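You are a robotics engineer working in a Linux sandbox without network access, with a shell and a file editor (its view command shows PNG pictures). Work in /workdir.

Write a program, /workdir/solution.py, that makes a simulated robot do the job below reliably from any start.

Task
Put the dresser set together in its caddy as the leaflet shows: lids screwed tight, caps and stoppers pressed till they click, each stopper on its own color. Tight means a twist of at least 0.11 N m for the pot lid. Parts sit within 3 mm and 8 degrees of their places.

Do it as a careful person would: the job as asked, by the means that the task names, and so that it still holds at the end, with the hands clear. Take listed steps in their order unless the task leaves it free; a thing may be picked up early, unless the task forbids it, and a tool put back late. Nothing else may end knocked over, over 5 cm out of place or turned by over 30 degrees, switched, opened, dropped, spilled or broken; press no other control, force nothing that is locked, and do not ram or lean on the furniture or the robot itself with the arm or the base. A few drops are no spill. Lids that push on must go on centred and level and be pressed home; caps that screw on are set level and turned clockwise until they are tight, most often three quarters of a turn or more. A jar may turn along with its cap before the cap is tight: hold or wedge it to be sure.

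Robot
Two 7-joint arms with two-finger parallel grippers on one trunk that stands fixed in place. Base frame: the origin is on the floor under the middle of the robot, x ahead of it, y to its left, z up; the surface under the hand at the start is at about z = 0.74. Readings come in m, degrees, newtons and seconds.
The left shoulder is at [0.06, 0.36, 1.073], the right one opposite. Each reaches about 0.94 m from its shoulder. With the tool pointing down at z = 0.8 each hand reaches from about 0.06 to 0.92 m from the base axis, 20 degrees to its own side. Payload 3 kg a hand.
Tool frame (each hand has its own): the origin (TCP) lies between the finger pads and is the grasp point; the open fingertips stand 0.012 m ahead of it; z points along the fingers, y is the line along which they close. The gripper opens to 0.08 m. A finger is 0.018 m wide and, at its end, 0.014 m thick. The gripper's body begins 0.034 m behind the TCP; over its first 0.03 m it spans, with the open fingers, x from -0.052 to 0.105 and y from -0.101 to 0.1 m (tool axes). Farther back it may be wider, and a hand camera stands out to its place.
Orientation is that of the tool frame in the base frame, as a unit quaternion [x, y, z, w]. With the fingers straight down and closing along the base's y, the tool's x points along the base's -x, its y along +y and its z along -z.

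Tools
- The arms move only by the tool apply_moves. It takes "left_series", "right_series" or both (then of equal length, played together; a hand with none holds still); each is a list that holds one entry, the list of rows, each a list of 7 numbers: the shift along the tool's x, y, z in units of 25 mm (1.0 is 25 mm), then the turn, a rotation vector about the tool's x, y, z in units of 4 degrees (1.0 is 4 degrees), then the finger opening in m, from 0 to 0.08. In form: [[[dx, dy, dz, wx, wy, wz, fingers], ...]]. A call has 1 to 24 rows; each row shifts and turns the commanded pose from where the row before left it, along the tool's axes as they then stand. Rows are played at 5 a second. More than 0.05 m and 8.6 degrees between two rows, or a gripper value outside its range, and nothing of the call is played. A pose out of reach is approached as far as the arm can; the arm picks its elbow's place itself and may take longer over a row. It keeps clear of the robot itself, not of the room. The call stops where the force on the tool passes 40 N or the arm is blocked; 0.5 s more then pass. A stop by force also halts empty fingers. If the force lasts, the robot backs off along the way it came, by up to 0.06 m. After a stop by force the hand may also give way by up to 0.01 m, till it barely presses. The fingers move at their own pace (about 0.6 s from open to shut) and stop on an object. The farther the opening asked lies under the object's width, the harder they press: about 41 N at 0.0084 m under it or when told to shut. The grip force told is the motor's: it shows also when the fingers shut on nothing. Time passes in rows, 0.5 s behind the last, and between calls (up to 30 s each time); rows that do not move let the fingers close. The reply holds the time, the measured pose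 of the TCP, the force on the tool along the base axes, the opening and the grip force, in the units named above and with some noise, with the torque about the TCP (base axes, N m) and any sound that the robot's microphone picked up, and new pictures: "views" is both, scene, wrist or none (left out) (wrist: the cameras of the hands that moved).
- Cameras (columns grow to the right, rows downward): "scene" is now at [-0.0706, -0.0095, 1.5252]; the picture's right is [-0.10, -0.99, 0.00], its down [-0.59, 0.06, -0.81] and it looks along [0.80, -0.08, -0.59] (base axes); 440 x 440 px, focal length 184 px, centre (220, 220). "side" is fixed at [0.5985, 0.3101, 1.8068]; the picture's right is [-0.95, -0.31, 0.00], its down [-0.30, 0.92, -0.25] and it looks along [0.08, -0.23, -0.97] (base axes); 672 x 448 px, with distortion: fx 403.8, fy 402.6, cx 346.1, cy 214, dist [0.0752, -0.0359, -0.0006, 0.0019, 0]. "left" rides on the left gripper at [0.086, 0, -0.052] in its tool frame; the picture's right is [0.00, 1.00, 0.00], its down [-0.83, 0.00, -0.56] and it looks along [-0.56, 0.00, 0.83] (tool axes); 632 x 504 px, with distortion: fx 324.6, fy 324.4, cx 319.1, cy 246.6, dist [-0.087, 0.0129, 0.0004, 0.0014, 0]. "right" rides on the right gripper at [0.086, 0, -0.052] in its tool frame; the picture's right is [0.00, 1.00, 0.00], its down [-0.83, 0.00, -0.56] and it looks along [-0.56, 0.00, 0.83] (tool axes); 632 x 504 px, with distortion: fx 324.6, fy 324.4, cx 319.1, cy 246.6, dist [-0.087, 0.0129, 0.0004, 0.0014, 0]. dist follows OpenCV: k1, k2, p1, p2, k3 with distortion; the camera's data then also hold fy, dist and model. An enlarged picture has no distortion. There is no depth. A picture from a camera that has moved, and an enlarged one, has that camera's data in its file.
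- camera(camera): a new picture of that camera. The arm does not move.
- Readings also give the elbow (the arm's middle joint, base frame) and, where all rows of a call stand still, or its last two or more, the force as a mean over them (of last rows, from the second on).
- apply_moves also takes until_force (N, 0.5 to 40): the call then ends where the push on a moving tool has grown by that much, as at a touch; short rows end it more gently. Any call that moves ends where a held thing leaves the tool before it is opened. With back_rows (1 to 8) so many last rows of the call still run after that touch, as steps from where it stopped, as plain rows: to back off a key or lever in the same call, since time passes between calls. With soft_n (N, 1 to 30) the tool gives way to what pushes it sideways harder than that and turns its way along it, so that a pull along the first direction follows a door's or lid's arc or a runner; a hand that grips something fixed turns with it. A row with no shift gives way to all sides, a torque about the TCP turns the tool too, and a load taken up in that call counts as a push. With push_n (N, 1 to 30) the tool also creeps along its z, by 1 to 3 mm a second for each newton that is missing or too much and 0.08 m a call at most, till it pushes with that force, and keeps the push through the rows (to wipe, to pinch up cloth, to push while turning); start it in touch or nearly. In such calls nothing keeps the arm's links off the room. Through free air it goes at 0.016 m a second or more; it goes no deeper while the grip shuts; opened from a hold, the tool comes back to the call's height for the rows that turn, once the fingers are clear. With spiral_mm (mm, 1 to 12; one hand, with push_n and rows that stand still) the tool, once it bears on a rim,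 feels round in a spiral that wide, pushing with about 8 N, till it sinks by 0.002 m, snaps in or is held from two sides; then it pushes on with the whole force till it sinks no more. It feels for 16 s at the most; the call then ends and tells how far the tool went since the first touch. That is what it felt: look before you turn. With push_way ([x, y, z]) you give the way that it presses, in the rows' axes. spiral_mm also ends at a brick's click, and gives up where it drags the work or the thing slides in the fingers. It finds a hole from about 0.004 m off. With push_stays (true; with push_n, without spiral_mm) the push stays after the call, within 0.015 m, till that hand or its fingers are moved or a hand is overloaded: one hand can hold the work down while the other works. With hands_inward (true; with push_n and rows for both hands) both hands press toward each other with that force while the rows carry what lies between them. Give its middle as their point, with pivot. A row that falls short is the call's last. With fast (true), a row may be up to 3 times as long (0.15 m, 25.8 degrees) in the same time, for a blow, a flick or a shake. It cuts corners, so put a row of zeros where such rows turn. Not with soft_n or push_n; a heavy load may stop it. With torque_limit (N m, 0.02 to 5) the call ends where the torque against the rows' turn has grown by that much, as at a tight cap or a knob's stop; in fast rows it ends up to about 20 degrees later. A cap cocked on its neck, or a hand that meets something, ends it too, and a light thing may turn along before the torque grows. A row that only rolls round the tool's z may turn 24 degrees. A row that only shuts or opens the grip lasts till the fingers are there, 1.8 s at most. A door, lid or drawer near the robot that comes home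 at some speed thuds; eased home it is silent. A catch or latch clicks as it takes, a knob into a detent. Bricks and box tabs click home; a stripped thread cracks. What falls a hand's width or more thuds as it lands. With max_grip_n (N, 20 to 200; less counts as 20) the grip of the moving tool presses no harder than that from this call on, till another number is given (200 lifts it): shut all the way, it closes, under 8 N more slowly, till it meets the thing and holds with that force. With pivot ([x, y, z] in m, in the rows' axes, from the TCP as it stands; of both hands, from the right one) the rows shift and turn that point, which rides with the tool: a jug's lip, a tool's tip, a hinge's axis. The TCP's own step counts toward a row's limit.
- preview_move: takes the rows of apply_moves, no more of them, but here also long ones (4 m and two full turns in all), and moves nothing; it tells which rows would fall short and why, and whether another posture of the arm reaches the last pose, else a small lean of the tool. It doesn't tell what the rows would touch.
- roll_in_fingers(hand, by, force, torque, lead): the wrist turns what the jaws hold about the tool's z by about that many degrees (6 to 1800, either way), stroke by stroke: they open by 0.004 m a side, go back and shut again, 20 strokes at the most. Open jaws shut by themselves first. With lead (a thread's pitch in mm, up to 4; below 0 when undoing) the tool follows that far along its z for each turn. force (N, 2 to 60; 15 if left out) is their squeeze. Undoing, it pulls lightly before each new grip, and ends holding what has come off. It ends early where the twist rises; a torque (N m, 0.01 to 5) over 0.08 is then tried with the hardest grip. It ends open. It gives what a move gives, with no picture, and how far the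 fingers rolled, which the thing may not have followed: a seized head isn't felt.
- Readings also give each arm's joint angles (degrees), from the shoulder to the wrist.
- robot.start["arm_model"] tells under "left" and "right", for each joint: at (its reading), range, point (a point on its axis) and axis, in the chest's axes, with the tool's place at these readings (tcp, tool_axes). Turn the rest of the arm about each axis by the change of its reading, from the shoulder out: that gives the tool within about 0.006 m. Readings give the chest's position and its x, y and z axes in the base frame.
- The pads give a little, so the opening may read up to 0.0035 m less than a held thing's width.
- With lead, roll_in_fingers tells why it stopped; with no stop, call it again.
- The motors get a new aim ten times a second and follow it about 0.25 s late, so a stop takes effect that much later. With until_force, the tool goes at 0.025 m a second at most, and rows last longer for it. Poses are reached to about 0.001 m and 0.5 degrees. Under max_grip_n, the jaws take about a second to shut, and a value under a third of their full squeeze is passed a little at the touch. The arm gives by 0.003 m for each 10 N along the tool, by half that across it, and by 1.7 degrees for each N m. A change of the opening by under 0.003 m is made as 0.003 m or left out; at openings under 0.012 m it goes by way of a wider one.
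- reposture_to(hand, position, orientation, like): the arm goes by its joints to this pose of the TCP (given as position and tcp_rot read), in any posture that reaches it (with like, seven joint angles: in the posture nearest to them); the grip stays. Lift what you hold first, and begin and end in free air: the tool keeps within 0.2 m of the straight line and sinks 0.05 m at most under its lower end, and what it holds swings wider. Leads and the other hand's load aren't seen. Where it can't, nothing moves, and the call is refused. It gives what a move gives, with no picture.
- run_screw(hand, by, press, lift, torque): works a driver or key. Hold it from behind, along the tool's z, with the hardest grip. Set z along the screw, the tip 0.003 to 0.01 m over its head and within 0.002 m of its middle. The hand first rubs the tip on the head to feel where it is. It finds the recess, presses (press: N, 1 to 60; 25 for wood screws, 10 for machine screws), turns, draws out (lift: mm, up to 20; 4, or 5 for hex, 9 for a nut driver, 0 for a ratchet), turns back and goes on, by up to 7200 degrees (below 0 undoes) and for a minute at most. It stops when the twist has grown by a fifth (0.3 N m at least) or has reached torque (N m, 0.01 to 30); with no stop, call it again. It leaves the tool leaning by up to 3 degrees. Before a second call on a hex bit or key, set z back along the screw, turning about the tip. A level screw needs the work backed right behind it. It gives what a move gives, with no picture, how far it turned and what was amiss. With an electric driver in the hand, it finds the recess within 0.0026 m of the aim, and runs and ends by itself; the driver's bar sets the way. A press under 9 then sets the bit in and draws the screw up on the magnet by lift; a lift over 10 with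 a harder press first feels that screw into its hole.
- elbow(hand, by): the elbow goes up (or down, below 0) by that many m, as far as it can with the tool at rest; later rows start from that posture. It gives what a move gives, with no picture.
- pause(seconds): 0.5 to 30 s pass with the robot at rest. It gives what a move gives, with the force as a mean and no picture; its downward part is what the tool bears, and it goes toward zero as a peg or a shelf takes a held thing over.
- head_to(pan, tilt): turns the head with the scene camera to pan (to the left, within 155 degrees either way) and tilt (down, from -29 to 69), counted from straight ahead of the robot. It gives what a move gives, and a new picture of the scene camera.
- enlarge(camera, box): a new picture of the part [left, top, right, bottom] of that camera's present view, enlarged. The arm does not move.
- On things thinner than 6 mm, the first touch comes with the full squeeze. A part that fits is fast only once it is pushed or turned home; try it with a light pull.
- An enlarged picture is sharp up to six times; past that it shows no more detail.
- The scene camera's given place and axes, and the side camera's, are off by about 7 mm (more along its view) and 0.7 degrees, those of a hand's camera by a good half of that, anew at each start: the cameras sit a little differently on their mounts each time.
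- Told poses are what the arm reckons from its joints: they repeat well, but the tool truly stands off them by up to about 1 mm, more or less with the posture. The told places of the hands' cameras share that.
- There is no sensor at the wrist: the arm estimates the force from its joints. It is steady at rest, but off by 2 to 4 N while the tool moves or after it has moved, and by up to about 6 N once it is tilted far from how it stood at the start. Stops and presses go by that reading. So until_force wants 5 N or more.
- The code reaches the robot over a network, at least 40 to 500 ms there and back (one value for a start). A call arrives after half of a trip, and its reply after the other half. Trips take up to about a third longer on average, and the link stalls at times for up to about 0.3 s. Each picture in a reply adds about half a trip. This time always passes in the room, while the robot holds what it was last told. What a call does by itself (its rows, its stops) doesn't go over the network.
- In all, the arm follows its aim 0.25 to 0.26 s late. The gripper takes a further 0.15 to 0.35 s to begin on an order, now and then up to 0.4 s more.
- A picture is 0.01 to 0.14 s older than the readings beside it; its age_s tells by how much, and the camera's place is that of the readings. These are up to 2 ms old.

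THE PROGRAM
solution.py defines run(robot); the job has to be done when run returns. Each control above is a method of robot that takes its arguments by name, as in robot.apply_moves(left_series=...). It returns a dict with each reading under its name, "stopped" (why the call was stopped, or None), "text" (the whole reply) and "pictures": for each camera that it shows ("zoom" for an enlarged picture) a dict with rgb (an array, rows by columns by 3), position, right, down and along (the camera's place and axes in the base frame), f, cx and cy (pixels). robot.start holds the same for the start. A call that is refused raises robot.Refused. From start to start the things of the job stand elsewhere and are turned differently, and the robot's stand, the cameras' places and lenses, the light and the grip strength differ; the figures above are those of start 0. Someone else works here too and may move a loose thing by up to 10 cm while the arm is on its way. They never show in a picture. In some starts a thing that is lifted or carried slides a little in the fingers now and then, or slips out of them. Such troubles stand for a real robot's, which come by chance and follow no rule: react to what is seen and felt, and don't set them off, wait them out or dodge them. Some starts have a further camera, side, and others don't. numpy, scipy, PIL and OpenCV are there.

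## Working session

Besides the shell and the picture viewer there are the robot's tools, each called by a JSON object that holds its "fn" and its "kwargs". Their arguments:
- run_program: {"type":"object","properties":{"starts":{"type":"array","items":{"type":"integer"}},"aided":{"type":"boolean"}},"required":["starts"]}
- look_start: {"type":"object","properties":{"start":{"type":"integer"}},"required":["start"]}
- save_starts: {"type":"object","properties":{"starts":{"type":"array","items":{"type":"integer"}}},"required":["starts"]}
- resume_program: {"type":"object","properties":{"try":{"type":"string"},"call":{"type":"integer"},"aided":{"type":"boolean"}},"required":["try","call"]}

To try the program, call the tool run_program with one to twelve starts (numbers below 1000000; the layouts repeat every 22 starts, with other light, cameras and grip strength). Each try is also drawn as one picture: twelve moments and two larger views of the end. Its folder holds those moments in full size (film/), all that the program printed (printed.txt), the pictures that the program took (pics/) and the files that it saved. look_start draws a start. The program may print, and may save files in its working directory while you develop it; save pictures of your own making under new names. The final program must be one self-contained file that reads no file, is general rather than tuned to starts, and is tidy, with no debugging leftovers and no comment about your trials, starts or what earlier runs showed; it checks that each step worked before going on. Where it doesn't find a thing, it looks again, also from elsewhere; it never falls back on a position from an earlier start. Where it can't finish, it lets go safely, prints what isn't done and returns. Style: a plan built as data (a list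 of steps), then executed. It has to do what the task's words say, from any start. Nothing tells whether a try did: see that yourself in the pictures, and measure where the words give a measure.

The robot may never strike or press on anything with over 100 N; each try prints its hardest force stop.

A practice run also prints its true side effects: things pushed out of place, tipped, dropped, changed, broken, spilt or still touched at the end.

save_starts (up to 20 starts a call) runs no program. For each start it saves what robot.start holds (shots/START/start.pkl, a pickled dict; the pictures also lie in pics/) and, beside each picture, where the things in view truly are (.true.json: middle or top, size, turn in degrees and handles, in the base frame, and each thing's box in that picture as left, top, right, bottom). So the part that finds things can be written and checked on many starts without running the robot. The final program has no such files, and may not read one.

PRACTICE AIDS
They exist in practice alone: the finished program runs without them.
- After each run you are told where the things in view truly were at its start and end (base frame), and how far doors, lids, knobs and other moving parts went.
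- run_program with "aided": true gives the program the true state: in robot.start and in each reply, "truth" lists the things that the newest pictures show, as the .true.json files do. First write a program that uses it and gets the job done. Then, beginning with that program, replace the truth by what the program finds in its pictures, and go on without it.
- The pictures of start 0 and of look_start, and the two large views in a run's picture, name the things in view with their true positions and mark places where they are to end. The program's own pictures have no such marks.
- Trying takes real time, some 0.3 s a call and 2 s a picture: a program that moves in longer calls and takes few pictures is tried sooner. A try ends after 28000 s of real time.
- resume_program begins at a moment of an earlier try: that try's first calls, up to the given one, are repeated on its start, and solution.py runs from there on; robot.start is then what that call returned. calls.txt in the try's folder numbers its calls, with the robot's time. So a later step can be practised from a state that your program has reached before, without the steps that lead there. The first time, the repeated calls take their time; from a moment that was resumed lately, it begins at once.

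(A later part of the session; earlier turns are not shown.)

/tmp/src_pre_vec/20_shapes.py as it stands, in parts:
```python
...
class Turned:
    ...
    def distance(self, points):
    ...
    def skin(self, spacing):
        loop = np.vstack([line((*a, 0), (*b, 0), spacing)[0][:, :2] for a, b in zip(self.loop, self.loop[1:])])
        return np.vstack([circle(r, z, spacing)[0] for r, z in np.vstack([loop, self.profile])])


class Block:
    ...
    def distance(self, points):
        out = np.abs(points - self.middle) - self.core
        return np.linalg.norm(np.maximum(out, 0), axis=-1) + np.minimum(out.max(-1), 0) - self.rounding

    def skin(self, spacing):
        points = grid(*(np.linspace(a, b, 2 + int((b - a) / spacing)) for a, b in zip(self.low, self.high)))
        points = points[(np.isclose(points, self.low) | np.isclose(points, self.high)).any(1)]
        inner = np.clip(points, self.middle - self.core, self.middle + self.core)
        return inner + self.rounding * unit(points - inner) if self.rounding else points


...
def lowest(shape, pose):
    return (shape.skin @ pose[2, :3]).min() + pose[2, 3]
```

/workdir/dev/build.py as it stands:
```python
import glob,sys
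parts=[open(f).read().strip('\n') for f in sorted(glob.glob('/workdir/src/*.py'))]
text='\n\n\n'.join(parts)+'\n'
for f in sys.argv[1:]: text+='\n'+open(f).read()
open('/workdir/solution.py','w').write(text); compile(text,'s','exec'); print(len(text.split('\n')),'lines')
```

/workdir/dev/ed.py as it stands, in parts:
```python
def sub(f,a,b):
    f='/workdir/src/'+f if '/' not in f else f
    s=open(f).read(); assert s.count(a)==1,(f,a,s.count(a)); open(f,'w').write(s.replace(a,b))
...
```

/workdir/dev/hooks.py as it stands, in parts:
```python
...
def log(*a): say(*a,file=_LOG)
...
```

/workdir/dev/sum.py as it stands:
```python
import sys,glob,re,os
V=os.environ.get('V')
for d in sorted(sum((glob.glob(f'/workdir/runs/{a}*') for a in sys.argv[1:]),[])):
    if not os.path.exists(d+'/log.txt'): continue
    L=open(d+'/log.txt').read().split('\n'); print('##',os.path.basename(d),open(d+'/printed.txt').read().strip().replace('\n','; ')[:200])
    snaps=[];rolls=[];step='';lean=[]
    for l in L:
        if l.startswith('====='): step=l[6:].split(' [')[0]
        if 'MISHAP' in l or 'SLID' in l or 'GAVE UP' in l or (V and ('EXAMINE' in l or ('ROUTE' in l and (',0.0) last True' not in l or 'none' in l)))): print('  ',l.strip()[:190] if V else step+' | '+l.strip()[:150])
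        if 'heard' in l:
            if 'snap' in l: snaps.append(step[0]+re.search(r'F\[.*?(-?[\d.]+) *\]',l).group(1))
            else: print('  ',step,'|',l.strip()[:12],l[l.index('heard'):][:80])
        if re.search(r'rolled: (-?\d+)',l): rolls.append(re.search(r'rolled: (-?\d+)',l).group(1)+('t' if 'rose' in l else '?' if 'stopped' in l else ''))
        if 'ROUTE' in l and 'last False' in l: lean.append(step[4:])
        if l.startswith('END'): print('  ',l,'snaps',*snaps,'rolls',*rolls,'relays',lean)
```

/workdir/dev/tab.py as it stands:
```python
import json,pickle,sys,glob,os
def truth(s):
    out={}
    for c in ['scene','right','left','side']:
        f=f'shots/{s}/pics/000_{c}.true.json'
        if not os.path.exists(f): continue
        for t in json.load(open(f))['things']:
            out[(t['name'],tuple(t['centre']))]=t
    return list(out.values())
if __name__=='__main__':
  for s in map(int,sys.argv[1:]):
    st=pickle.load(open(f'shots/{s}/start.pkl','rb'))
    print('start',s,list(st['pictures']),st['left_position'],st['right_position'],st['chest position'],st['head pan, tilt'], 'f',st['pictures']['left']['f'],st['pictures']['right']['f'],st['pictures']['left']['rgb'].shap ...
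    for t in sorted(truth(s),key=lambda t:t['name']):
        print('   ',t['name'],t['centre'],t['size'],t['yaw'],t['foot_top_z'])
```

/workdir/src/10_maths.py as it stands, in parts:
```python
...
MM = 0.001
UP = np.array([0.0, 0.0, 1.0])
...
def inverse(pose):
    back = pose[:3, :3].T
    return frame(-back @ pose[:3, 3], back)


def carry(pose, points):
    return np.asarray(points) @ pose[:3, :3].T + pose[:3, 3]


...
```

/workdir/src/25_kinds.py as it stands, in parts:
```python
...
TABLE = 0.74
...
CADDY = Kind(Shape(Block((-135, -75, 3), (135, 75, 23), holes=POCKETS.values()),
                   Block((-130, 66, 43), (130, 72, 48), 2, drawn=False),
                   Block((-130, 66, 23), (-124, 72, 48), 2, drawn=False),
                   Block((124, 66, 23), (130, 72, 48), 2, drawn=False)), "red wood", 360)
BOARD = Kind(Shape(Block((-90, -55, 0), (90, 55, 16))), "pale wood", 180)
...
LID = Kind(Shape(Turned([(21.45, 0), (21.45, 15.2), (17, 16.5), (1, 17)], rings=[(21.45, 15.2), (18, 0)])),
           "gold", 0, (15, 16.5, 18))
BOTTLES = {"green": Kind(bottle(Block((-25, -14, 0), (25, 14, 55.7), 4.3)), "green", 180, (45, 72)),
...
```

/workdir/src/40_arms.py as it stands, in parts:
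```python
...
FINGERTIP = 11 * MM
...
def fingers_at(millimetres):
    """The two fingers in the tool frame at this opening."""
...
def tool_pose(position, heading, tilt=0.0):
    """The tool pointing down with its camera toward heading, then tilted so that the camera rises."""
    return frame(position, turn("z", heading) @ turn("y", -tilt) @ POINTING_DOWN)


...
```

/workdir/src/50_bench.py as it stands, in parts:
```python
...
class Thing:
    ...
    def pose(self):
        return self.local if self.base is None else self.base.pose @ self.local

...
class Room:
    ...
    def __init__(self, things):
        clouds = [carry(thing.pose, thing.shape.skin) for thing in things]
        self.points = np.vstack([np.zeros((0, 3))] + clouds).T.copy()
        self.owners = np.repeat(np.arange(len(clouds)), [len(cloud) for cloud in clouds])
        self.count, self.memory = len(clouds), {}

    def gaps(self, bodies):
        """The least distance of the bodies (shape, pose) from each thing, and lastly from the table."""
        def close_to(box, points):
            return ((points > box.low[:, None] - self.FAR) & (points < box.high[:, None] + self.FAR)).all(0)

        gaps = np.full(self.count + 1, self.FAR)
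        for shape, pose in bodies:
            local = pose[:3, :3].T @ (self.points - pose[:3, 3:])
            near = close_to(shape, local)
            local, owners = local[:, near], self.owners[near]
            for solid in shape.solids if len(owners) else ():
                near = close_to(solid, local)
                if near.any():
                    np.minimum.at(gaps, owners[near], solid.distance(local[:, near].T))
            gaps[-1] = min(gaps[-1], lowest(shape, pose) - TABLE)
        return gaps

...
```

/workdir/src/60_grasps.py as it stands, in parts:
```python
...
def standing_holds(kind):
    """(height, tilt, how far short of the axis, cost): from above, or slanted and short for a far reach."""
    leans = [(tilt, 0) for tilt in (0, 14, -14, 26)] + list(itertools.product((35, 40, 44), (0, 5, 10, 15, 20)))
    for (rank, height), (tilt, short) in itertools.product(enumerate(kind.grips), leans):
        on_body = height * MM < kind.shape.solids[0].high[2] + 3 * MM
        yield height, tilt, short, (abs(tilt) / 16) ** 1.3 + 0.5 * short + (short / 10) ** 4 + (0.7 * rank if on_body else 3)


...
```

{"fn": "run_program", "kwargs": {"starts": [2,5], "aided": true}}

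```text
start 2: the program ran to its end; ended at 859 s after 326 calls; force stops 0; side effects: none; picture: runs/020_start2/film.png
truly, at the start (base frame, m): dresser caddy middle [0.749, -0.018, 0.764], turned -99.0 degrees; scent bottle middle [0.864, 0.18, 0.775], turned -109.0 degrees; scent bottle middle [0.895, 0.34, 0.775], turned -70.0 degrees; scent bottle middle [0.792, 0.214, 0.775], turned -61.0 degrees; cream pot middle [0.724, 0.226, 0.76], turned -107.0 degrees; open lipstick middle [0.674, -0.248, 0.773], turned -81.0 degrees; cream pot middle [0.743, 0.36, 0.76], turned -75.0 degrees; open lipstick middle [0.681, -0.292, 0.773], turned -81.0 degrees; bottle stopper middle [0.633, -0.372, 0.765], turned -81.0 degrees; bottle stopper middle [0.617, -0.273, 0.765], turned -81.0 degrees; bottle stopper middle [0.625, -0.323, 0.765], turned -81.0 degrees; pot lid middle [0.811, -0.275, 0.748], turned -87.0 degrees; lipstick cap middle [0.688, -0.335, 0.763], turned -81.0 degrees; pot lid middle [0.79, -0.373, 0.748], turned -124.0 degrees; lipstick cap middle [0.695, -0.379, 0.763], turned -81.0 degrees; stopper board middle [0.655, -0.318, 0.748], turned -81.0 degrees
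truly, at the end (base frame, m): dresser caddy middle [0.75, -0.018, 0.764], turned -103.0 degrees; scent bottle middle [0.802, 0.056, 0.783], turned -103.0 degrees; scent bottle middle [0.782, -0.025, 0.783], turned -99.0 degrees; scent bottle middle [0.764, -0.108, 0.783], turned -103.0 degrees; cream pot middle [0.694, -0.1, 0.768], turned -103.0 degrees; open lipstick middle [0.72, 0.011, 0.777], turned -116.0 degrees; cream pot middle [0.736, 0.08, 0.768], turned -101.0 degrees; open lipstick middle [0.71, -0.031, 0.777], turned -90.0 degrees; bottle stopper middle [0.802, 0.056, 0.828], turned 24.0 degrees; bottle stopper middle [0.782, -0.025, 0.828], turned -117.0 degrees; bottle stopper middle [0.764, -0.108, 0.828], turned -65.0 degrees; pot lid middle [0.736, 0.08, 0.787], turned 110.0 degrees; lipstick cap middle [0.72, 0.011, 0.795], turned -43.0 degrees; pot lid middle [0.694, -0.1, 0.787], turned 72.0 degrees; lipstick cap middle [0.71, -0.031, 0.795], turned 1.0 degrees; stopper board middle [0.655, -0.318, 0.748], turned -81.0 degrees

start 5: the program ran to its end; ended at 1135 s after 388 calls; force stops 0; side effects: none; picture: runs/020_start5/film.png
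truly, at the start (base frame, m): dresser caddy middle [0.775, 0.019, 0.764], turned -79.0 degrees; scent bottle middle [0.805, 0.328, 0.775], turned -53.0 degrees; scent bottle middle [0.902, 0.369, 0.775], turned -74.0 degrees; scent bottle middle [0.807, 0.211, 0.775], turned -98.0 degrees; cream pot middle [0.64, 0.23, 0.76], turned -92.0 degrees; open lipstick middle [0.698, -0.229, 0.773], turned -98.0 degrees; cream pot middle [0.571, 0.323, 0.76], turned -92.0 degrees; open lipstick middle [0.691, -0.272, 0.773], turned -98.0 degrees; bottle stopper middle [0.622, -0.335, 0.765], turned -98.0 degrees; bottle stopper middle [0.636, -0.236, 0.765], turned -98.0 degrees; bottle stopper middle [0.629, -0.286, 0.765], turned -98.0 degrees; pot lid middle [0.799, -0.216, 0.748], turned -60.0 degrees; lipstick cap middle [0.685, -0.316, 0.763], turned -98.0 degrees; pot lid middle [0.85, -0.315, 0.748], turned -97.0 degrees; lipstick cap middle [0.679, -0.359, 0.763], turned -98.0 degrees; stopper board middle [0.658, -0.29, 0.748], turned -98.0 degrees
truly, at the end (base frame, m): dresser caddy middle [0.773, 0.02, 0.764], turned -81.0 degrees; scent bottle middle [0.792, 0.108, 0.783], turned -81.0 degrees; scent bottle middle [0.806, 0.025, 0.783], turned -79.0 degrees; scent bottle middle [0.82, -0.06, 0.783], turned -81.0 degrees; cream pot middle [0.723, 0.104, 0.768], turned -79.0 degrees; open lipstick middle [0.735, 0.035, 0.777], turned -112.0 degrees; cream pot middle [0.752, -0.077, 0.768], turned 9.0 degrees; open lipstick middle [0.741, -0.008, 0.777], turned -65.0 degrees; bottle stopper middle [0.792, 0.108, 0.828], turned -48.0 degrees; bottle stopper middle [0.806, 0.025, 0.828], turned -33.0 degrees; bottle stopper middle [0.82, -0.06, 0.828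], turned 39.0 degrees; pot lid middle [0.752, -0.077, 0.787], turned 129.0 degrees; lipstick cap middle [0.735, 0.035, 0.795], turned -51.0 degrees; pot lid middle [0.723, 0.104, 0.787], turned 109.0 degrees; lipstick cap middle [0.741, -0.008, 0.795], turned -51.0 degrees; stopper board middle [0.658, -0.29, 0.748], turned -98.0 degrees
```

```bash
cd /workdir && python dev/sum.py 020; for s in 2 5; do echo == $s; grep -A3 "BIASED" runs/020_start$s/log.txt | grep -v "^--" | grep "LOWERED\|first touch" | sed 's/T\[.*el \[[^]]*\]//' | cut -c1-230; done; grep -c "spiral" runs/020_start*/calls.txt
```

```text
## 020_start2 
   set right pot | held d=[0.14 0.27 4.12] rot=[0.08 0.03 0.12] -> (694.0,-100.0,783.1|-11.3,0.1) seen 0.86 edges 0.96 paint 0.27 SLID
   set right pot | held d=[0.01 0.26 4.18] rot=[ 0.06 -0.06  0.16] -> (694.8,-99.8,768.3|-11.4,0.2) seen 0.85 edges 0.95 paint 0.16 SLID
   END 326 calls 111 views t 858.8 snaps p23.7 p17.8 p24.4 p29.9 p29.9 rolls 508t 10t 2t 519t 15t 2t relays []
## 020_start5 
   set left pot | MISHAP [23] v16 the left pot isn't where it was
   set right pot | MISHAP [57] v28 the right pot stuck on its way down
   set right pot | held d=[ 0.2  -0.13 -0.26] rot=[0.03 4.36 0.25] -> (761.4,-77.6,790.2|-168.4,4.1) seen 0.86 edges 0.90 paint 0.23 SLID
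   set right pot | held d=[ 0.17 -0.13 -0.23] rot=[0.   4.32 0.23] -> (757.1,-77.8,768.2|-168.8,0.3) seen 0.86 edges 0.90 paint 0.06 SLID
   set right pot | MISHAP [67] v30 the right pot stuck on its way down
   set right pot | held d=[-0.29 -0.06 -0.49] rot=[ 0.07  4.49 -0.06] -> (757.8,-77.7,788.0|101.7,0.1) seen 0.85 edges 0.93 paint 0.55 SLID
   set right pot | held d=[-0.39 -0.08 -0.4 ] rot=[0.08 4.5  0.1 ] -> (756.9,-76.3,768.5|100.6,0.2) seen 0.86 edges 0.94 paint 0.54 SLID
   set right pot | MISHAP [77] v32 the right pot stuck on its way down
   set right pot | MISHAP [80] v32 the right pot was put aside
   END 388 calls 132 views t 1135.1 snaps p18.2 p23.3 p17.8 p12. p17.9 rolls 518t 14t 2t 505t 9t 2t relays ['green bottle', 'pink stopper']
== 2
  LOWERED left pot d=[ 0.89  0.09 14.04] F=[1.4 0.5 3.1] touch
  LOWERED right pot d=[ 0.65  0.86 12.87] F=[2.8 0.5 3.3] touch
  LOWERED left lid d=[ 0.62 -0.18 -0.54] F=[-1.5 -1.2  0.9] touch
  LOWERED right lid d=[ 0.48 -0.07  0.19] F=[-0.6  0.6  1.2] touch
  LOWERED green bottle d=[ 0.2   0.67 14.27] F=[ 1.6  1.  -1.1] touch
  LOWERED blue bottle d=[-0.02 -1.21  0.03] F=[ 2.9 -2.3  1. ] touch
  LOWERED pink bottle d=[ 0.65  0.63 14.31] F=[1.9 1.8 0. ] touch
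  LOWERED green stopper d=[-0.41 -0.92  0.44] F=[-1.  -0.5  1. ] touch
  LOWERED blue stopper d=[ 1.12 -0.17 -0.5 ] F=[-0.7  0.2  3.4] NO TOUCH
  LOWERED pink stopper d=[ 0.1   0.84 -0.68] F=[-2.9  2.3  3.3] NO TOUCH
  LOWERED left lipstick d=[ 0.98 -0.58 15.52] F=[-1.4 -0.4  0.1] touch
  LOWERED right lipstick d=[ 1.07  0.35 14.99] F=[-0.1 -0.8  0. ] touch
  LOWERED left cap d=[-0.91  0.15  0.08] F=[-0.9  0.4  1. ] touch
  LOWERED right cap d=[ 0.79 -0.57  0.13] F=[-0.8 -0.4  0.6] touch
== 5
  LOWERED left pot d=[ 0.46 -0.52  0.14] F=[-1.1 -0.1  4.1] NO TOUCH
  LOWERED right pot d=[ 0.32  0.2  14.32] F=[ 1.1  0.4 -0.4] touch
  LOWERED left lid d=[-0.03 -0.06  2.12] F=[-0.6 -0.1 -0.9] touch
  LOWERED right lid d=[0.05 0.08 0.48] F=[ 0.1 -1.1  1.2] touch
  LOWERED green bottle d=[-0.75  0.6  13.15] F=[-1.  -1.2 -2.4] touch
  LOWERED blue bottle d=[-0.4  -1.44  0.22] F=[ 2.7 -2.3  0.6] touch
  LOWERED pink bottle d=[ 0.39  0.36 14.14] F=[ 0.1  1.6 -1.6] touch
  LOWERED green stopper d=[-0.07 -0.05  0.55] F=[-1.5 -2.2  3.4] NO TOUCH
  LOWERED blue stopper d=[0.42 0.37 0.33] F=[ 1.1 -1.   0.5] touch
  LOWERED pink stopper d=[-0.56  0.16  0.22] F=[ 0.   2.  -0.1] touch
  LOWERED left lipstick d=[-0.32 -0.54 15.04] F=[ 1.8 -0.2 -0.4] touch
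  LOWERED right lipstick d=[ 0.02 -0.49 15.86] F=[ 1.1 -0.2 -0.4] touch
  LOWERED left cap d=[-1.21  0.41  0.1 ] F=[ 0.2 -0.7 -0.1] touch
  LOWERED right cap d=[ 1.25 -0.72 -0.28] F=[ 0.4 -1.7  3.5] NO TOUCH
runs/020_start2/calls.txt:0
runs/020_start5/calls.txt:0
```

```bash
cd /workdir && awk '/===== set right pot/{f=1} /===== set left lid/{f=0} f' runs/020_start5/log.txt | sed 's/ el \[[^]]*\]//; s/the commanded pose is now the measured.*//' | cut -c1-260 | head -75
```

```text
===== set right pot [42] t=156.7
  ROUTE right pot left cost 8.6 h 28 w 44.0 pick (570.8,323.3,768.0|178.5,140.0) place (757.7,-77.9,776.1|-78.6,140.0) goal (757.7,-77.9,748.1|101.4,0.0) last True 0.1s
    [43] t=160.9 left (570.9,322.9,876.0|178.6,140.0) F[-0.2  1.1 -0.2] T[ 0.6 -0.8  0.1]e-1 g51.6/0.2 j7 14.3 []
    view 25 left call 43 t=160.9 tool (570.9,322.9,876.0|178.6,139.9)
      follow right pot d=[0.49 0.12 0.  ] -> (571.3,323.4,740.0|-1.4,0.0) seen 1.00 edges 0.81 paint 0.61
    [44] t=163.1 left (571.9,323.3,801.4|178.5,139.9) F[-0.3  0.9  0.2] T[-0.1 -1.   0.3]e-1 g51.6/0.0 j7 15.6 []
    [45] t=164.1 left (571.8,323.6,801.3|178.5,140.0) F[-0.2  1.3 -0.1] T[-0.3 -0.7  0.6]e-1 g51.6/0.0 j7 15.6 []
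    view 26 left call 45 t=164.1 tool (571.8,323.6,801.3|178.5,140.0)
      follow right pot d=[-0.06 -0.24  0.  ] -> (571.2,323.1,740.0|-1.5,0.0) seen 1.00 edges 0.89 paint 0.58
    [46] t=166.7 left (571.3,322.6,767.3|178.1,139.9) F[-0.8  1.1  0. ] T[ 0.4 -1.1  0. ]e-1 g51.6/0.2 j7 15.5 []
    [47] t=168.6 left (571.3,322.6,767.5|178.1,139.9) F[-0.9  0.9 -0.1] T[ 0.4 -1.2  0.1]e-1 g44.1/16.9 j7 15.5 []
    [48] t=170.0 left (571.0,323.2,787.8|178.1,139.9) F[-0.6  1.5 -1.7] T[ 0.5 -0.6 -0.1]e-1 g44.1/16.3 j7 15.1 []
    [49] t=174.7 left (759.9,-77.4,814.9|-79.0,139.9) F[-0.3  1.3 -0.7] T[ 0.5 -0.7 -0.1]e-1 g44.1/16.7 j7 104.1 []
    view 27 left call 49 t=174.7 tool (759.9,-77.4,814.9|-79.1,140.0)
      held d=[ 0.09 -0.04  0.25] rot=[-0.12  0.39 -0.06] -> (760.1,-77.8,787.3|101.5,0.3) seen 0.85 edges 0.82 paint 0.48 
      follow caddy d=[ 0.1  -0.38  0.21] -> (774.9,19.0,740.3|-78.5,0.0) seen 0.24 edges 1.00 paint 0.60
    [50] t=176.7 left (757.4,-78.1,795.3|-79.0,140.0) F[-0.2  1.3 -1.4] T[ 0.6 -2.2  0. ]e-1 g44.1/16.6 j7 104.3 []
    [51] t=177.7 left (757.5,-78.2,795.7|-79.1,140.0) F[-0.2  1.2 -1.4] T[ 0.6 -2.1  0. ]e-1 g44.1/16.4 j7 104.3 []
    view 28 left call 51 t=177.7 tool (757.5,-78.2,795.7|-79.1,140.0)
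      held d=[ 0.06 -0.04  0.26] rot=[-0.1   0.35 -0.07] -> (757.7,-78.5,768.0|101.5,0.2) seen 0.85 edges 0.86 paint 0.56 
      follow caddy d=[-0.28 -0.03 -0.18] -> (774.6,19.0,740.1|-78.5,0.0) seen 0.22 edges 0.97 paint 0.88
    [52] t=179.1 left (757.3,-80.0,795.2|-79.1,140.0) F[-0.2  0.2 -1.6] T[ 1.7 -2.4 -0.3]e-1 g44.1/16.3 j7 104.5 []
  BIASED [ 0.19 -2.19  0.  ]
    [53] t=181.0 left (758.1,-80.0,790.1|-79.1,140.0) F[ 1.1  0.4 -0.4] T[ 2.2  0.2 -0.4]e-1 g44.1/17.3 j7 104.2 ['stopped in row 5 (left hand): UF']
  LOWERED right pot d=[ 0.32  0.2  14.32] F=[ 1.1  0.4 -0.4] touch
    [54] t=183.4 left (758.6,-78.8,788.6|-79.0,139.7) F[-0.4  4.6  7. ] T[-0.3  1.1 -1.2]e-1 g44.1/16.9 j7 103.7 []
    [55] t=184.9 left (758.3,-79.2,788.3|-79.1,140.0) F[0.5 2.  0.1] T[ 0.8  0.  -0.9]e-1 g44.1/17.1 j7 103.9 ['stopped in row 3 (left hand): UF']
    [56] t=188.4 left (756.7,-77.9,779.0|-78.9,140.4) F[-0.7  0.8  1.8] T[ 1.  -1.3  0.8]e-1 g44.1/16.8 j7 103.7 ['the left tool went since the first touch: [-0.0014, 0.0012, -0.0094]', 'stopped in row 8 (left hand): it sank and bears again, or is held from tw
    [57] t=190.0 left (757.1,-77.6,779.0|-78.9,140.4) F[-0.5  0.4  0.6] T[ 1.  -1.3  0.7]e-1 g44.1/16.8 j7 103.7 ['stopped in row 4 (left hand): UF']
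  MISHAP [57] v28 the right pot stuck on its way down
    [58] t=191.7 left (756.8,-77.8,833.4|-79.1,140.5) F[ 1.6  0.1 -2.3] T[ 1.3 -0.2 -0.6]e-1 g44.1/17.2 j7 105.8 []
===== set right pot [58] t=191.7
  ROUTE right pot left cost 6.7 h 28 w 44.1 pick (756.8,-77.8,833.4|-79.1,140.5) place (759.7,-78.3,775.7|11.1,140.2) goal (757.8,-78.4,748.1|-168.5,0.0) last True 0.1s
    [59] t=197.4 left (758.8,-77.8,834.2|101.9,148.7) F[ 1.2 -0.5 -1.5] T[1.1 1.  0.2]e-1 g44.1/16.7 j7 -8.5 []
    [60] t=201.3 left (760.0,-78.1,817.3|11.5,140.1) F[ 1.4  0.3 -0.9] T[0.4 0.2 2. ]e-1 g44.1/16.6 j7 -87.8 []
    view 29 left call 60 t=201.3 tool (760.0,-78.1,817.3|11.5,140.1)
      held d=[ 0.2  -0.13 -0.26] rot=[0.03 4.36 0.25] -> (761.4,-77.6,790.2|-168.4,4.1) seen 0.86 edges 0.90 paint 0.23 SLID
      follow caddy d=[0.06 0.42 0.24] -> (774.7,19.4,740.4|-78.6,0.0) seen 0.50 edges 0.99 paint 0.96
    [61] t=203.9 left (757.7,-78.0,795.3|11.0,144.3) F[ 1.9  0.7 -2. ] T[0.8 0.  0.1]e-1 g44.1/17.3 j7 -92.6 []
    [62] t=204.9 left (757.6,-78.0,795.4|11.0,144.3) F[ 2.1  1.  -1.8] T[ 0.5  0.2 -0.1]e-1 g44.1/16.7 j7 -92.6 []
    view 30 left call 62 t=204.9 tool (757.6,-78.0,795.4|10.9,144.3)
      held d=[ 0.17 -0.13 -0.23] rot=[0.   4.32 0.23] -> (757.1,-77.8,768.2|-168.8,0.3) seen 0.86 edges 0.90 paint 0.06 SLID
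      follow caddy d=[-0.1  -0.06 -0.14] -> (774.6,19.3,740.2|-78.6,0.0) seen 0.48 edges 1.00 paint 0.89
    [63] t=209.0 left (758.2,-77.5,778.6|11.3,144.4) F[ 1.3  1.  -0.9] T[-1.2  0.4 -0.1]e-1 g44.1/16.9 j7 -91.7 ['stopped in row 12 (left hand): UF']
  LOWERED right pot d=[0.23 0.4  3.18] F=[ 1.3  1.  -0.9] touch
    [64] t=211.4 left (758.4,-77.6,778.6|11.3,144.3) F[-1.3  3.8  7.1] T[-0.6  0.7 -0.2]e-1 g44.1/16.8 j7 -91.6 []
    [65] t=212.9 left (758.4,-77.7,778.6|11.3,144.4) F[ 1.8  1.1 -0.7] T[-1.   0.3 -0.1]e-1 g44.1/16.1 j7 -91.8 ['stopped in row 3 (left hand): UF']
    [66] t=230.4 left (758.4,-75.0,778.8|10.1,144.3) F[-8.2 -1.3  7.7] T[ 0.9 -0.6  1.7]e-1 g44.1/16.7 j7 -92.5 ['the left tool went since the first touch: [-0.0001, 0.0027, 0.0]']
    [67] t=231.7 left (758.7,-75.0,778.8|10.6,144.4) F[ 0.  -0.6  0.9] T[ 0.3 -1.   0.3]e-1 g44.1/17.0 j7 -92.2 ['stopped in row 2 (left hand): UF']
  MISHAP [67] v30 the right pot stuck on its way down
    [68] t=233.4 left (758.6,-74.8,833.0|10.6,144.4) F[ 1.7  0.4 -0.8] T[0.2 1.2 1.7]e-1 g44.1/17.1 j7 -94.3 []
===== set right pot [68] t=233.4
  ROUTE right pot left cost 7.3 h 27 w 44.1 pick (758.6,-74.8,833.0|10.6,144.4) place (757.4,-78.4,775.4|-78.7,144.2) goal (757.4,-78.0,748.2|101.4,0.0) last True 0.1s
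    [69] t=239.1 left (757.8,-77.8,832.9|-166.0,151.8) F[ 0.9  0.1 -1.1] T[ 1.7 -0.5 -1. ]e-1 g44.1/16.7 j7 44.1 []
    [70] t=242.9 left (757.8,-78.7,815.3|-78.8,144.3) F[-0.2  0.6 -1.1] T[-1.1 -0.2 -0.7]e-1 g44.1/17.4 j7 107.0 []
    view 31 left call 70 t=242.9 tool (757.8,-78.7,815.3|-78.8,144.3)
      held d=[-0.29 -0.06 -0.49] rot=[ 0.07  4.49 -0.06] -> (757.8,-77.7,788.0|101.7,0.1) seen 0.85 edges 0.93 paint 0.55 SLID
      follow caddy d=[ 0.37  1.79 -0.36] -> (775.0,21.1,739.9|-79.0,0.0) seen 0.30 edges 0.98 paint 0.71
    [71] t=245.6 left (756.8,-77.6,795.7|-79.5,144.4) F[ 0.7  1.  -0.1] T[ 0.8  0.1 -0.4]e-1 g44.1/16.9 j7 105.6 []
    [72] t=246.7 left (757.1,-77.4,795.9|-79.5,144.4) F[ 1.1  1.3 -0.5] T[ 0.6  0.1 -0.5]e-1 g44.1/17.0 j7 105.5 []
    view 32 left call 72 t=246.7 tool (757.1,-77.4,795.9|-79.5,144.5)
      held d=[-0.39 -0.08 -0.4 ] rot=[0.08 4.5  0.1 ] -> (756.9,-76.3,768.5|100.6,0.2) seen 0.86 edges 0.94 paint 0.54 SLID
      follow caddy d=[ 0.12 -0.1   0.17] -> (775.1,21.0,740.0|-79.0,0.0) seen 0.23 edges 0.93 paint 0.86
    [73] t=250.8 left (756.7,-77.7,778.9|-79.0,144.4) F[ 0.2  0.2 -0.5] T[ 1.2 -0.5 -0.3]e-1 g44.1/16.9 j7 105.3 ['stopped in row 12 (left hand): UF']
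  LOWERED right pot d=[-0.74 -0.5   3.47] F=[ 0.2  0.2 -0.5] touch
    [74] t=253.2 left (756.9,-77.7,778.9|-79.1,144.3) F[-3.4  1.4  7.2] T[ 1.4  0.4 -0.7]e-1 g44.1/16.6 j7 105.1 []
    [75] t=254.7 left (756.9,-77.6,778.9|-78.9,144.4) F[ 0.9  0.5 -0.5] T[ 0.9 -0.1 -1. ]e-1 g44.1/16.7 j7 105.2 ['stopped in row 3 (left hand): UF']
    [76] t=272.1 left (753.9,-78.3,778.7|-79.9,144.0) F[5.1 0.9 6.2] T[ 2.4 -0.1 -0.9]e-1 g43.8/16.6 j7 103.4 ['the left tool went since the first touch: [-0.0029, -0.0006, 0.0001]']
    [77] t=273.6 left (753.4,-78.2,778.7|-80.0,144.1) F[0.1 0.3 1.4] T[ 2.1 -0.6 -0.2]e-1 g43.8/16.9 j7 103.4 ['stopped in row 3 (left hand): UF']
  MISHAP [77] v32 the right pot stuck on its way down
    [78] t=275.2 left (753.8,-78.4,832.7|-80.0,144.1) F[ 0.7  1.  -1.3] T[ 0.8 -0.3 -2. ]e-1 g43.8/17.2 j7 105.4 []
    [79] t=277.5 left (642.9,-93.2,798.6|-80.0,144.1) F[ 0.4 -0.1 -0.2] T[ 1.6  0.  -0.1]e-1 g43.8/16.4 j7 98.7 []
    [80] t=281.1 left (644.1,-93.0,767.0|-80.0,144.0) F[-0.2  0.4  0.2] T[ 1.   0.3 -0.3]e-1 g44.1/17.1 j7 96.8 ['stopped in row 14 (left hand): UF']
  MISHAP [80] v32 the right pot was put aside
    [81] t=282.6 left (644.0,-93.0,767.0|-80.0,144.0) F[0.2 0.1 0. ] T[ 1.2  0.1 -0.2]e-1 g51.9/0.2 j7 96.8 []
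```

```bash
cd /workdir && cat > /tmp/e2.py <<'EOF'
exec(open('/workdir/dev/ed.py').read())
sub('50_bench.py','''        self.count, self.memory = len(clouds), {}
''','''        self.slabs = [(k, thing.shape.solids[0], inverse(thing.pose))
                      for k, thing in enumerate(things) if thing.kind in (CADDY, BOARD)]
        self.count, self.memory = len(clouds), {}
''')
sub('50_bench.py','''            gaps[-1] = min(gaps[-1], lowest(shape, pose) - TABLE)
''','''            heights = shape.skin @ pose[2, :3] + pose[2, 3] - TABLE
            gaps[-1] = min(gaps[-1], heights.min())
            # An edge could dip into a broad top between that top's points.
            for k, slab, back in self.slabs if heights.min() < 0.035 else ():
                gaps[k] = min(gaps[k], slab.distance(carry(back @ pose, shape.skin[heights < heights.min() + MM])).min())
''')
sub('60_grasps.py','''    """(height, tilt, how far short of the axis, cost): from above, or slanted and short for a far reach."""
''','''    """(height, tilt, how far short of the axis, cost): from above, or slanted and short for a far reach.
    The fingers' lowest edge is equally high at every tilt."""
''')
sub('60_grasps.py','''        yield height, tilt, short, (abs(tilt) / 16) ** 1.3 + 0.5 * short + (short / 10) ** 4 + (0.7 * rank if on_body else 3)
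''','''        dip = lowest(fingers_at(0), tool_pose(UP * FINGERTIP, 0, tilt)) / MM
        cost = (abs(tilt) / 16) ** 1.3 + 0.5 * short + (short / 10) ** 4 + (0.7 * rank if on_body else 3)
        yield height - dip, tilt, short, cost
''')
sub('25_kinds.py','"gold", 0, (15, 16.5, 18))','"gold", 0, (15, 16.5))')
EOF
cat dev/t_plan.py; python dev/t_plan.py $(seq 0 21) > /tmp/plan_before.txt 2>&1; tail -30 /tmp/plan_before.txt | cut -c1-200
```

```text
exec(open('/workdir/dev/lib.py').read())
sys.path.insert(0,'dev')
from tab import truth
def tname(t):
    k={'cream pot':'pot','dresser caddy':'caddy','lipstick cap':'cap','open lipstick':'lipstick','pot lid':'lid','stopper board':'board','bottle stopper':'stopper'}.get(t['name'])
    return k or {0.038:'pink bottle',0.042:'blue bottle',0.05:'green bottle'}.get(t['size'][0])
class R: pass
def make(s):
    r=R(); r.start=pickle.load(open(f'shots/{s}/start.pkl','rb')); b=Bench(r)
    T=truth(s)+(truth(s+22) if s<18 else [])
    P={}
    for t in T: P.setdefault(tname(t),{})[tuple(np.round(t['centre'][:2],2))]=upright(*t['centre'][:2],TABLE,t['yaw'])
    for k,v in P.items():
        L=sorted(v.values(),key=lambda p:-p[1,3])
        if k in b.things: b.things[k].put(L[0],None)
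        if k in('pot','lid'):
            b.things['left '+k].put(L[0],None); b.things['right '+k].put(L[-1],None)
    if b.board.local is None:
        L=sorted(P['stopper'].values(),key=lambda p:-p[1,3]); b.board.put(L[0]@frame((.05,.03,0)),None)
    for n,p in BOARD_PLACES.items(): b.things[n].put(b.board.pose@frame(np.multiply(p,MM)),b.board)
    lf=find_leaflet([h.view() for h in b.hands if abs(h.pose[1,3])<.45],b.caddy.pose)
    if lf is not None: b.things['leaflet'].put(lf,None)
    points=np.vstack([carry(t.pose,t.shape.skin) for t in b.known()]); feet=points[points[:,2]<TABLE+.03,:2]; b.corners=feet.min(0),feet.max(0)
    return b
SEQ=[(st.part,st.base,np.array(st.place)) for st in PLAN if st.action=='set']
def legs(b,t,tg):
    txt=''
    for leg in range(6):
        r,last=plan_route(b,t,tg)
        if r.hand is None: return txt+' FAIL',None
        tl=[180-lean_of(p@r.grasp.tool) for p in (t.pose,r.goal)]; sp=min(r.hand.linkage.posture(p@r.grasp.tool).spare/1e3 for p in(t.pose,r.goal))
        gp=min(b.room(t).hand_gaps(r.hand,p@r.grasp.tool,r.grasp.width+SPARE_OPENING).min() for p in(t.pose,r.goal))
        txt+=f" {r.hand.side[0].upper()}{tl[0]:.0f}"+(f">{tl[1]:.0f}" if abs(tl[0]-tl[1])>1 or lean_of(t.pose)>5 else '')+f"{'n' if r.grasp.tool[2,3]>.06 else ''}={r.cost:.0f}"+(f"s{sp*1e3:.0f}" if sp<.015 else '')+(f"g{gp*1e3:.0f}" if gp<.003 else '')+('' if is_upright(r.goal) else f'[{lean_of(r.goal):.0f}]')
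        t.put(r.goal,None); r.hand.roll=r.hand.linkage.posture(r.goal@r.grasp.tool).roll
        if last: return txt,r.goal
    return txt+' LOOP',None
if __name__=='__main__':
  rng=np.random.default_rng(int(sys.argv[1])); FALL=float(os.environ.get('FALL',0))
  for s in map(int,sys.argv[1:]):
    b=make(s); t0=time.time(); out=[]
    for n,base,pl in SEQ:
        t=b.things[n]
        if t.local is None: out.append(n+' unknown'); continue
        tg=b.things[base].pose@frame(pl*MM); fell=rng.random()<FALL; t1=time.time()
        if fell:
            for k in range(200):
                p=t.pose[:3,3]+rng.random()*(tg[:3,3]-t.pose[:3,3])+rng.normal(0,.03,3); p[2]=TABLE
                L=list(laid_out(t.kind,p)); P=L[0 if rng.random()<.1 else rng.integers(1,len(L))][0]; P=spun(P,rng.random()*30,p)
                under=[u for u in (b.caddy,b.board) if u.shape.solids[0].distance(carry(inverse(u.pose),p+.01*UP))<-.005]
                if under: P=raised(P,under[0].shape.solids[0].high[2]+.0005)
                if b.room(t).gaps([(t.shape,P)])[:-1].min()>0 : break
            t.put(P,None)
        txt,goal=legs(b,t,tg)
        t.put(goal if goal is not None else tg,b.things[base])
        if fell: print(s,n,desc(P),under[0].name if under else '',txt,f'{time.time()-t1:.0f}s',flush=True)
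        out.append(n[0]+n.split()[1][:3]+txt)
    if not FALL: print(s,f'{time.time()-t0:.0f}s','|'.join(out),flush=True)
0 6s lpot L0=5g2|rpot L0=5g2|llid R26=7|rlid R14=3|gbot L14=2|bbot L35n=13s10|pbot L14=2|gsto R0=1|bsto R14=2|psto R0=6 L14=1|llip R14=8g2|rlip R0=6|lcap R14=3|rcap R0=2
1 5s lpot L14=7g1|rpot R14=7g1|llid R14=5|rlid R0=2|gbot L0=6 R14=2|bbot L0=9 R26=5|pbot L26=4|gsto R14=3|bsto R26=4|psto R0=8 L26=3|llip R14=8g2|rlip R0=7|lcap R14=3|rcap R0=2
2 2s lpot L0=5g2|rpot L0=9s12g2|llid R14=4|rlid R0=2|gbot L26=5|bbot L26=4|pbot L14=3|gsto R0=2|bsto R14=3|psto R26=4|llip R0=4|rlip R0=7|lcap R0=1|rcap R0=2
3 5s lpot L0=5g2|rpot R0=5g2|llid R40=25s5g1|rlid R14=3|gbot L0=7 R14=2|bbot L35=7|pbot L26=3|gsto R14=3|bsto R26=4|psto R0=7 L14=2|llip R14=8g2|rlip R0=7|lcap R14=3|rcap R0=2
4 3s lpot L0=6g2|rpot L0=5g2|llid R26=7|rlid R0=2|gbot L35n=11|bbot L35n=11|pbot L14=2|gsto R0=2|bsto R0=2|psto R26=4|llip R0=4|rlip R0=7|lcap R0=1|rcap R0=2
5 4s lpot L0=6g2|rpot L40=8g2|llid R14=4|rlid R14=3|gbot L0=6 R14=2|bbot L26=4|pbot L0=0|gsto R14=3|bsto L26=4|psto R0=6 L0=0|llip R0=6|rlip R0=7|lcap R0=2|rcap R0=2
6 2s lpot L0=5g2|rpot R0=5g2|llid R14=4|rlid R0=2|gbot L14n=10 R14=1|bbot L14=1|pbot L0=0|gsto R14=2|bsto R14=3|psto R14=2|llip R0=5|rlip R0=7|lcap R0=1|rcap R0=2
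7 3s lpot L0=5g2|rpot R14=9g1|llid R35=19s7|rlid R0=2|gbot L0=6 R14=1|bbot L14=1|pbot L0=0|gsto R14=2|bsto R14=3|psto R14=2|llip R0=4|rlip R0=7|lcap R0=1|rcap R0=2
8 4s lpot L0=6g2|rpot R0=5g2|llid R14=6|rlid R14=3|gbot L0=5 R14=1|bbot L14=3|pbot L26n=6|gsto R14=3|bsto R26=4|psto R0=7 L14=1|llip R0=7s14|rlip R0=7|lcap R14=3|rcap R0=2
9 2s lpot L0=5g2|rpot R40=9g2|llid R0=2|rlid R0=2|gbot L35n=15 R14=2|bbot L26=3|pbot L14=2|gsto R14=3|bsto R14=3|psto R26=4|llip R0=4|rlip R0=6|lcap R0=1|rcap R0=2
10 3s lpot L0=6g2|rpot L0=5g2|llid R14=5|rlid R14=4|gbot L0=4 R0=0|bbot L14=2|pbot L14=2|gsto R0=1|bsto R14=3|psto R0=6 L14=1|llip R0=4|rlip R0=7|lcap R0=1|rcap R0=2
11 3s lpot L0=5g2|rpot R40=9g2|llid R0=2|rlid R0=2|gbot L26=9 R14=1|bbot L26=3|pbot L14=1|gsto R14=3|bsto R14=3|psto R26=4|llip R0=4|rlip R0=7|lcap R0=1|rcap R0=2
12 3s lpot L0=6g2|rpot L0=9 R0=5g2|llid R26=7|rlid R0=2|gbot L40n=23s5 R14=1|bbot L40=13s6|pbot L14=1|gsto R14=2|bsto R14=3|psto R26=4|llip R0=4|rlip R0=7|lcap R0=1|rcap R0=2
13 4s lpot L0=6g2|rpot R0=5g2|llid R26=6|rlid R0=3|gbot L14=7 R14=1|bbot L35=7|pbot L26=3|gsto R0=2|bsto R14=4|psto R35=7|llip R0=5|rlip R0=7|lcap R0=1|rcap R0=2
14 3s lpot L0=5g2|rpot R0=5g2|llid R14=5|rlid R35=11|gbot L14=2|bbot L14=1|pbot L14=2|gsto R0=2|bsto R14=3|psto R26=5|llip R0=4|rlip R0=7|lcap R0=1|rcap R0=2
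15 5s lpot L0=5g2|rpot L0=6g2|llid R26=9|rlid R0=2|gbot L40n=21s3 R0=1|bbot L14=2|pbot L14=2|gsto R0=1|bsto R14=4|psto R0=6 L14=1|llip R14=7g2|rlip R0=6|lcap R14=3|rcap R0=2
16 4s lpot L0=5g2|rpot R0=6g2|llid R14=5|rlid R14=3|gbot L26n=7|bbot L35n=10|pbot L0=1|gsto R14=2|bsto L26=4|psto R0=5 L0=0|llip R0=6|rlip R0=7|lcap R0=2|rcap R0=2
17 3s lpot L0=5g2|rpot L14=9g1|llid R14=4|rlid R0=2|gbot L0=4 R0=0|bbot L35n=11|pbot L26=4|gsto R0=2|bsto R14=3|psto R26=5|llip R0=5|rlip R0=7|lcap R0=1|rcap R0=2
18 2s lpot L0=5g2|rpot R40=9g2|llid R14=4|rlid R0=2|gbot L0=8 R14n=4|bbot L26=3|pbot L14=2|gsto R0=1|bsto R14=3|psto R14=3|llip R0=4|rlip R0=6|lcap R0=1|rcap R0=2
19 2s lpot L0=5g2|rpot L0=9 R0=5g2|llid R0=2|rlid R0=1|gbot L26=8 R14=1|bbot L26=2|pbot L14=3|gsto R14=3|bsto R14=3|psto R14=2|llip R0=5|rlip R0=6|lcap R0=1|rcap R0=2
20 3s lpot L0=5g2|rpot R0=5g2|llid R14=6|rlid R14=4|gbot L0=5 R14=1|bbot L14=3|pbot L0=0|gsto R14=3|bsto R14=3|psto R26=4|llip R0=4|rlip R0=7|lcap R0=1|rcap R0=2
21 3s lpot L0=5g2|rpot L14=9g1|llid R14=4|rlid R35=11|gbot L26n=7|bbot L14=1|pbot L14=2|gsto R0=1|bsto R14=2|psto R26=4|llip R0=4|rlip R0=7|lcap R0=1|rcap R0=2
```

```bash
cd /workdir && python /tmp/e2.py && (python dev/t_plan.py $(seq 0 10) > /tmp/pa1.txt 2>&1 & python dev/t_plan.py $(seq 11 21) > /tmp/pa2.txt 2>&1; wait); cat /tmp/pa1.txt /tmp/pa2.txt | cut -c1-200
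```

```text
0 4s lpot L0=5g2|rpot L0=5g2|llid R26=5|rlid R14=3|gbot L14=2|bbot L35n=13s11|pbot L14=2|gsto R0=1|bsto R14=2|psto R0=6 L14=1|llip R14=5g3|rlip R0=7|lcap R14=2|rcap R0=2
1 4s lpot L14=6g2|rpot R14=6g2|llid R14=5|rlid R0=2|gbot L0=6 R14=2|bbot L0=9 R26=4|pbot L26=3|gsto R14=2|bsto R26=3|psto R14=8 L26=2|llip R14=5g3|rlip R0=8|lcap R14=2|rcap R0=2
2 2s lpot L0=5g2|rpot L14=8g2|llid R14=3|rlid R0=2|gbot L26=5|bbot L26=3|pbot L14=3|gsto R0=2|bsto R14=2|psto R26=3|llip R0=4|rlip R0=7|lcap R0=1|rcap R0=2
3 4s lpot L0=5g2|rpot R0=5g2|llid R40=16s3|rlid R14=2|gbot L0=7 R14=2|bbot L35=7|pbot L26=3|gsto R14=3|bsto R26=4|psto R35=7|llip R14=5g3|rlip R0=7|lcap R14=2|rcap R0=2
4 3s lpot L14=6g2|rpot L0=5g2|llid R26=6|rlid R0=2|gbot L35n=11|bbot L35n=11|pbot L14=1|gsto R0=2|bsto R14=2|psto R26=3|llip R0=4|rlip R0=7|lcap R0=1|rcap R0=2
5 3s lpot L14=5g2|rpot L26=7g2|llid R14=3|rlid R14=2|gbot L0=6 R14=2|bbot L26=3|pbot L0=0|gsto R14=2|bsto L26=3|psto R35=6|llip R14=5g3|rlip R0=7|lcap R0=2|rcap R0=2
6 2s lpot L0=5g2|rpot R0=5g2|llid R14=3|rlid R0=2|gbot L14=10 R14=2|bbot L14=1|pbot L0=0|gsto R14=2|bsto R14=2|psto R14=2|llip R0=5|rlip R0=7|lcap R0=1|rcap R0=2
7 3s lpot L0=5g2|rpot R14=6g2|llid R35=15s7|rlid R0=2|gbot L0=6 R14=1|bbot L14=2|pbot L0=0|gsto R14=2|bsto R14=2|psto R14=2|llip R0=4|rlip R0=6|lcap R0=1|rcap R0=2
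8 3s lpot L0=6g2|rpot R0=5g2|llid R14=5|rlid R14=3|gbot L0=5 R14=1|bbot L26=3|pbot L26n=5|gsto R14=2|bsto R26=3|psto R14=6 L14=1|llip R14=5g3|rlip R0=7|lcap R14=2|rcap R0=2
9 2s lpot L0=5g2|rpot R26=8g2|llid R0=2|rlid R0=2|gbot L35n=14 R14=2|bbot L26=3|pbot L14=2|gsto R14=2|bsto R14=3|psto R26=3|llip R0=4|rlip R0=6|lcap R0=1|rcap R0=2
10 2s lpot L14=6g2|rpot L0=5g2|llid R26=4|rlid R14=3|gbot L0=4 R0=0|bbot L14=2|pbot L14=1|gsto R0=1|bsto R14=2|psto R26=5|llip R0=4|rlip R0=7|lcap R0=1|rcap R0=2
11 4s lpot L0=5g2|rpot R14=6g2|llid R0=2|rlid R0=2|gbot L26=9 R14=1|bbot L26=3|pbot L14=1|gsto R14=2|bsto R14=2|psto R26=3|llip R0=4|rlip R0=7|lcap R0=1|rcap R14=2
12 3s lpot L0=6g2|rpot L0=9 R0=5g2|llid R35=5|rlid R0=2|gbot L44n=22s3 R14=1|bbot L40=12s6|pbot L14=1|gsto R14=2|bsto R14=2|psto R26=3|llip R0=4|rlip R0=7|lcap R0=1|rcap R0=2
13 4s lpot L14=6g2|rpot R0=5g2|llid R26=5|rlid R14=2|gbot L0=6 R14=1|bbot L35=8|pbot L26=3|gsto R14=2|bsto R14=3|psto R35=6|llip R14=5g3|rlip R0=7|lcap R0=1|rcap R0=2
14 3s lpot L0=5g2|rpot R0=5g2|llid R26=4|rlid R35=8|gbot L14=2|bbot L14=1|pbot L14=2|gsto R0=2|bsto R14=2|psto R26=4|llip R0=4|rlip R0=7|lcap R0=1|rcap R0=2
15 4s lpot L0=5g2|rpot R14=6g2|llid R26=6|rlid R0=2|gbot L40n=20s4 R0=1|bbot L14=2|pbot L14=2|gsto R0=1|bsto R26=3|psto R0=6 L14=1|llip R14=5g3|rlip R0=7|lcap R14=2|rcap R0=2
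16 3s lpot L0=5g2|rpot R14=6g2|llid R14=4|rlid R14=3|gbot L26n=7|bbot L35n=10|pbot L0=1|gsto R14=2|bsto L26=3|psto R35=6|llip R14=5g3|rlip R0=6|lcap R0=2|rcap R0=2
17 3s lpot L0=5g2|rpot L14=7g2|llid R14=3|rlid R0=2|gbot L0=4 R0=0|bbot L35n=11|pbot L26=3|gsto R14=2|bsto R14=2|psto R26=5|llip R0=4|rlip R0=7|lcap R0=1|rcap R14=2
18 2s lpot L0=5g2|rpot R35=8g2|llid R14=3|rlid R0=2|gbot L0=8 R14n=4|bbot L26=3|pbot L14=2|gsto R0=1|bsto R14=2|psto R14=2|llip R0=4|rlip R0=6|lcap R0=1|rcap R0=2
19 2s lpot L0=5g2|rpot L0=9 R0=5g2|llid R0=2|rlid R0=1|gbot L26=8 R14=1|bbot L26=2|pbot L14=2|gsto R14=2|bsto R14=2|psto R14=2|llip R0=5|rlip R0=6|lcap R0=1|rcap R0=2
20 2s lpot L0=5g2|rpot R0=5g2|llid R26=4|rlid R14=2|gbot L0=5 R14=1|bbot L26=2|pbot L0=0|gsto R14=2|bsto R14=2|psto R26=3|llip R0=4|rlip R0=7|lcap R0=1|rcap R0=2
21 3s lpot L0=5g2|rpot L14=8g2|llid R14=3|rlid R35=9|gbot L26n=8|bbot L14=1|pbot L14=2|gsto R0=1|bsto R14=2|psto R26=4|llip R0=4|rlip R0=7|lcap R0=1|rcap R0=2
```

```bash
cd /workdir && python - <<'EOF'
import re,glob,numpy as np
for f in sorted(glob.glob('runs/0[12]*/log.txt')):
    E=[(m.group(1),*map(float,m.group(2).split())) for m in re.finditer(r't=[\d.]+ (left|right) .*? el \[([^\]]*)\]',open(f).read())]
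    if not E: continue
    for s in ('left','right'):
        a=np.array([e[1:] for e in E if e[0]==s]); print(f,s,len(a),'z',a[:,2].min(),a[:,2].max(),'|y|',np.abs(a[:,1]).min(),np.abs(a[:,1]).max())
EOF
ls runs | tail -22; head -5 runs/020_start5/calls.txt | cut -c1-300
```

```text
runs/019_start2/log.txt left 170 z 109.8 139.2 |y| 12.29 53.1
runs/019_start2/log.txt right 154 z 113.21 139.01 |y| 9.91 46.39
runs/020_start2/log.txt left 115 z 108.68 139.31 |y| 20.09 43.7
runs/020_start2/log.txt right 191 z 112.6 139.41 |y| 22.89 43.5
runs/020_start5/log.txt left 164 z 110.01 139.32 |y| 20.38 45.5
runs/020_start5/log.txt right 204 z 110.2 139.4 |y| 23.0 44.7
013_start2
013_start7
013_start8
013_start9
014_start0
015_start4
016_start11
016_start12
016_start13
016_start14
016_start15
016_start16
016_start17
016_start18
016_start19
016_start20
016_start21
017_start15
018_start0
019_start2
020_start2
020_start5
1 2.3 s apply_moves
2 4.3 s apply_moves
3 7.5 s apply_moves
4 12.0 s apply_moves
5 16.4 s apply_moves
```

```bash
cd /workdir && sed -i "s/^_SEED,_P=.*/_SEED,_P=2,0.6/; s/^_ONLY=.*/_ONLY=('stopper','lipstick','cap')/" dev/drops.py && python dev/build.py dev/hooks.py dev/drops.py && cp -r src /tmp/src_020
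```

```text
1892 lines
```

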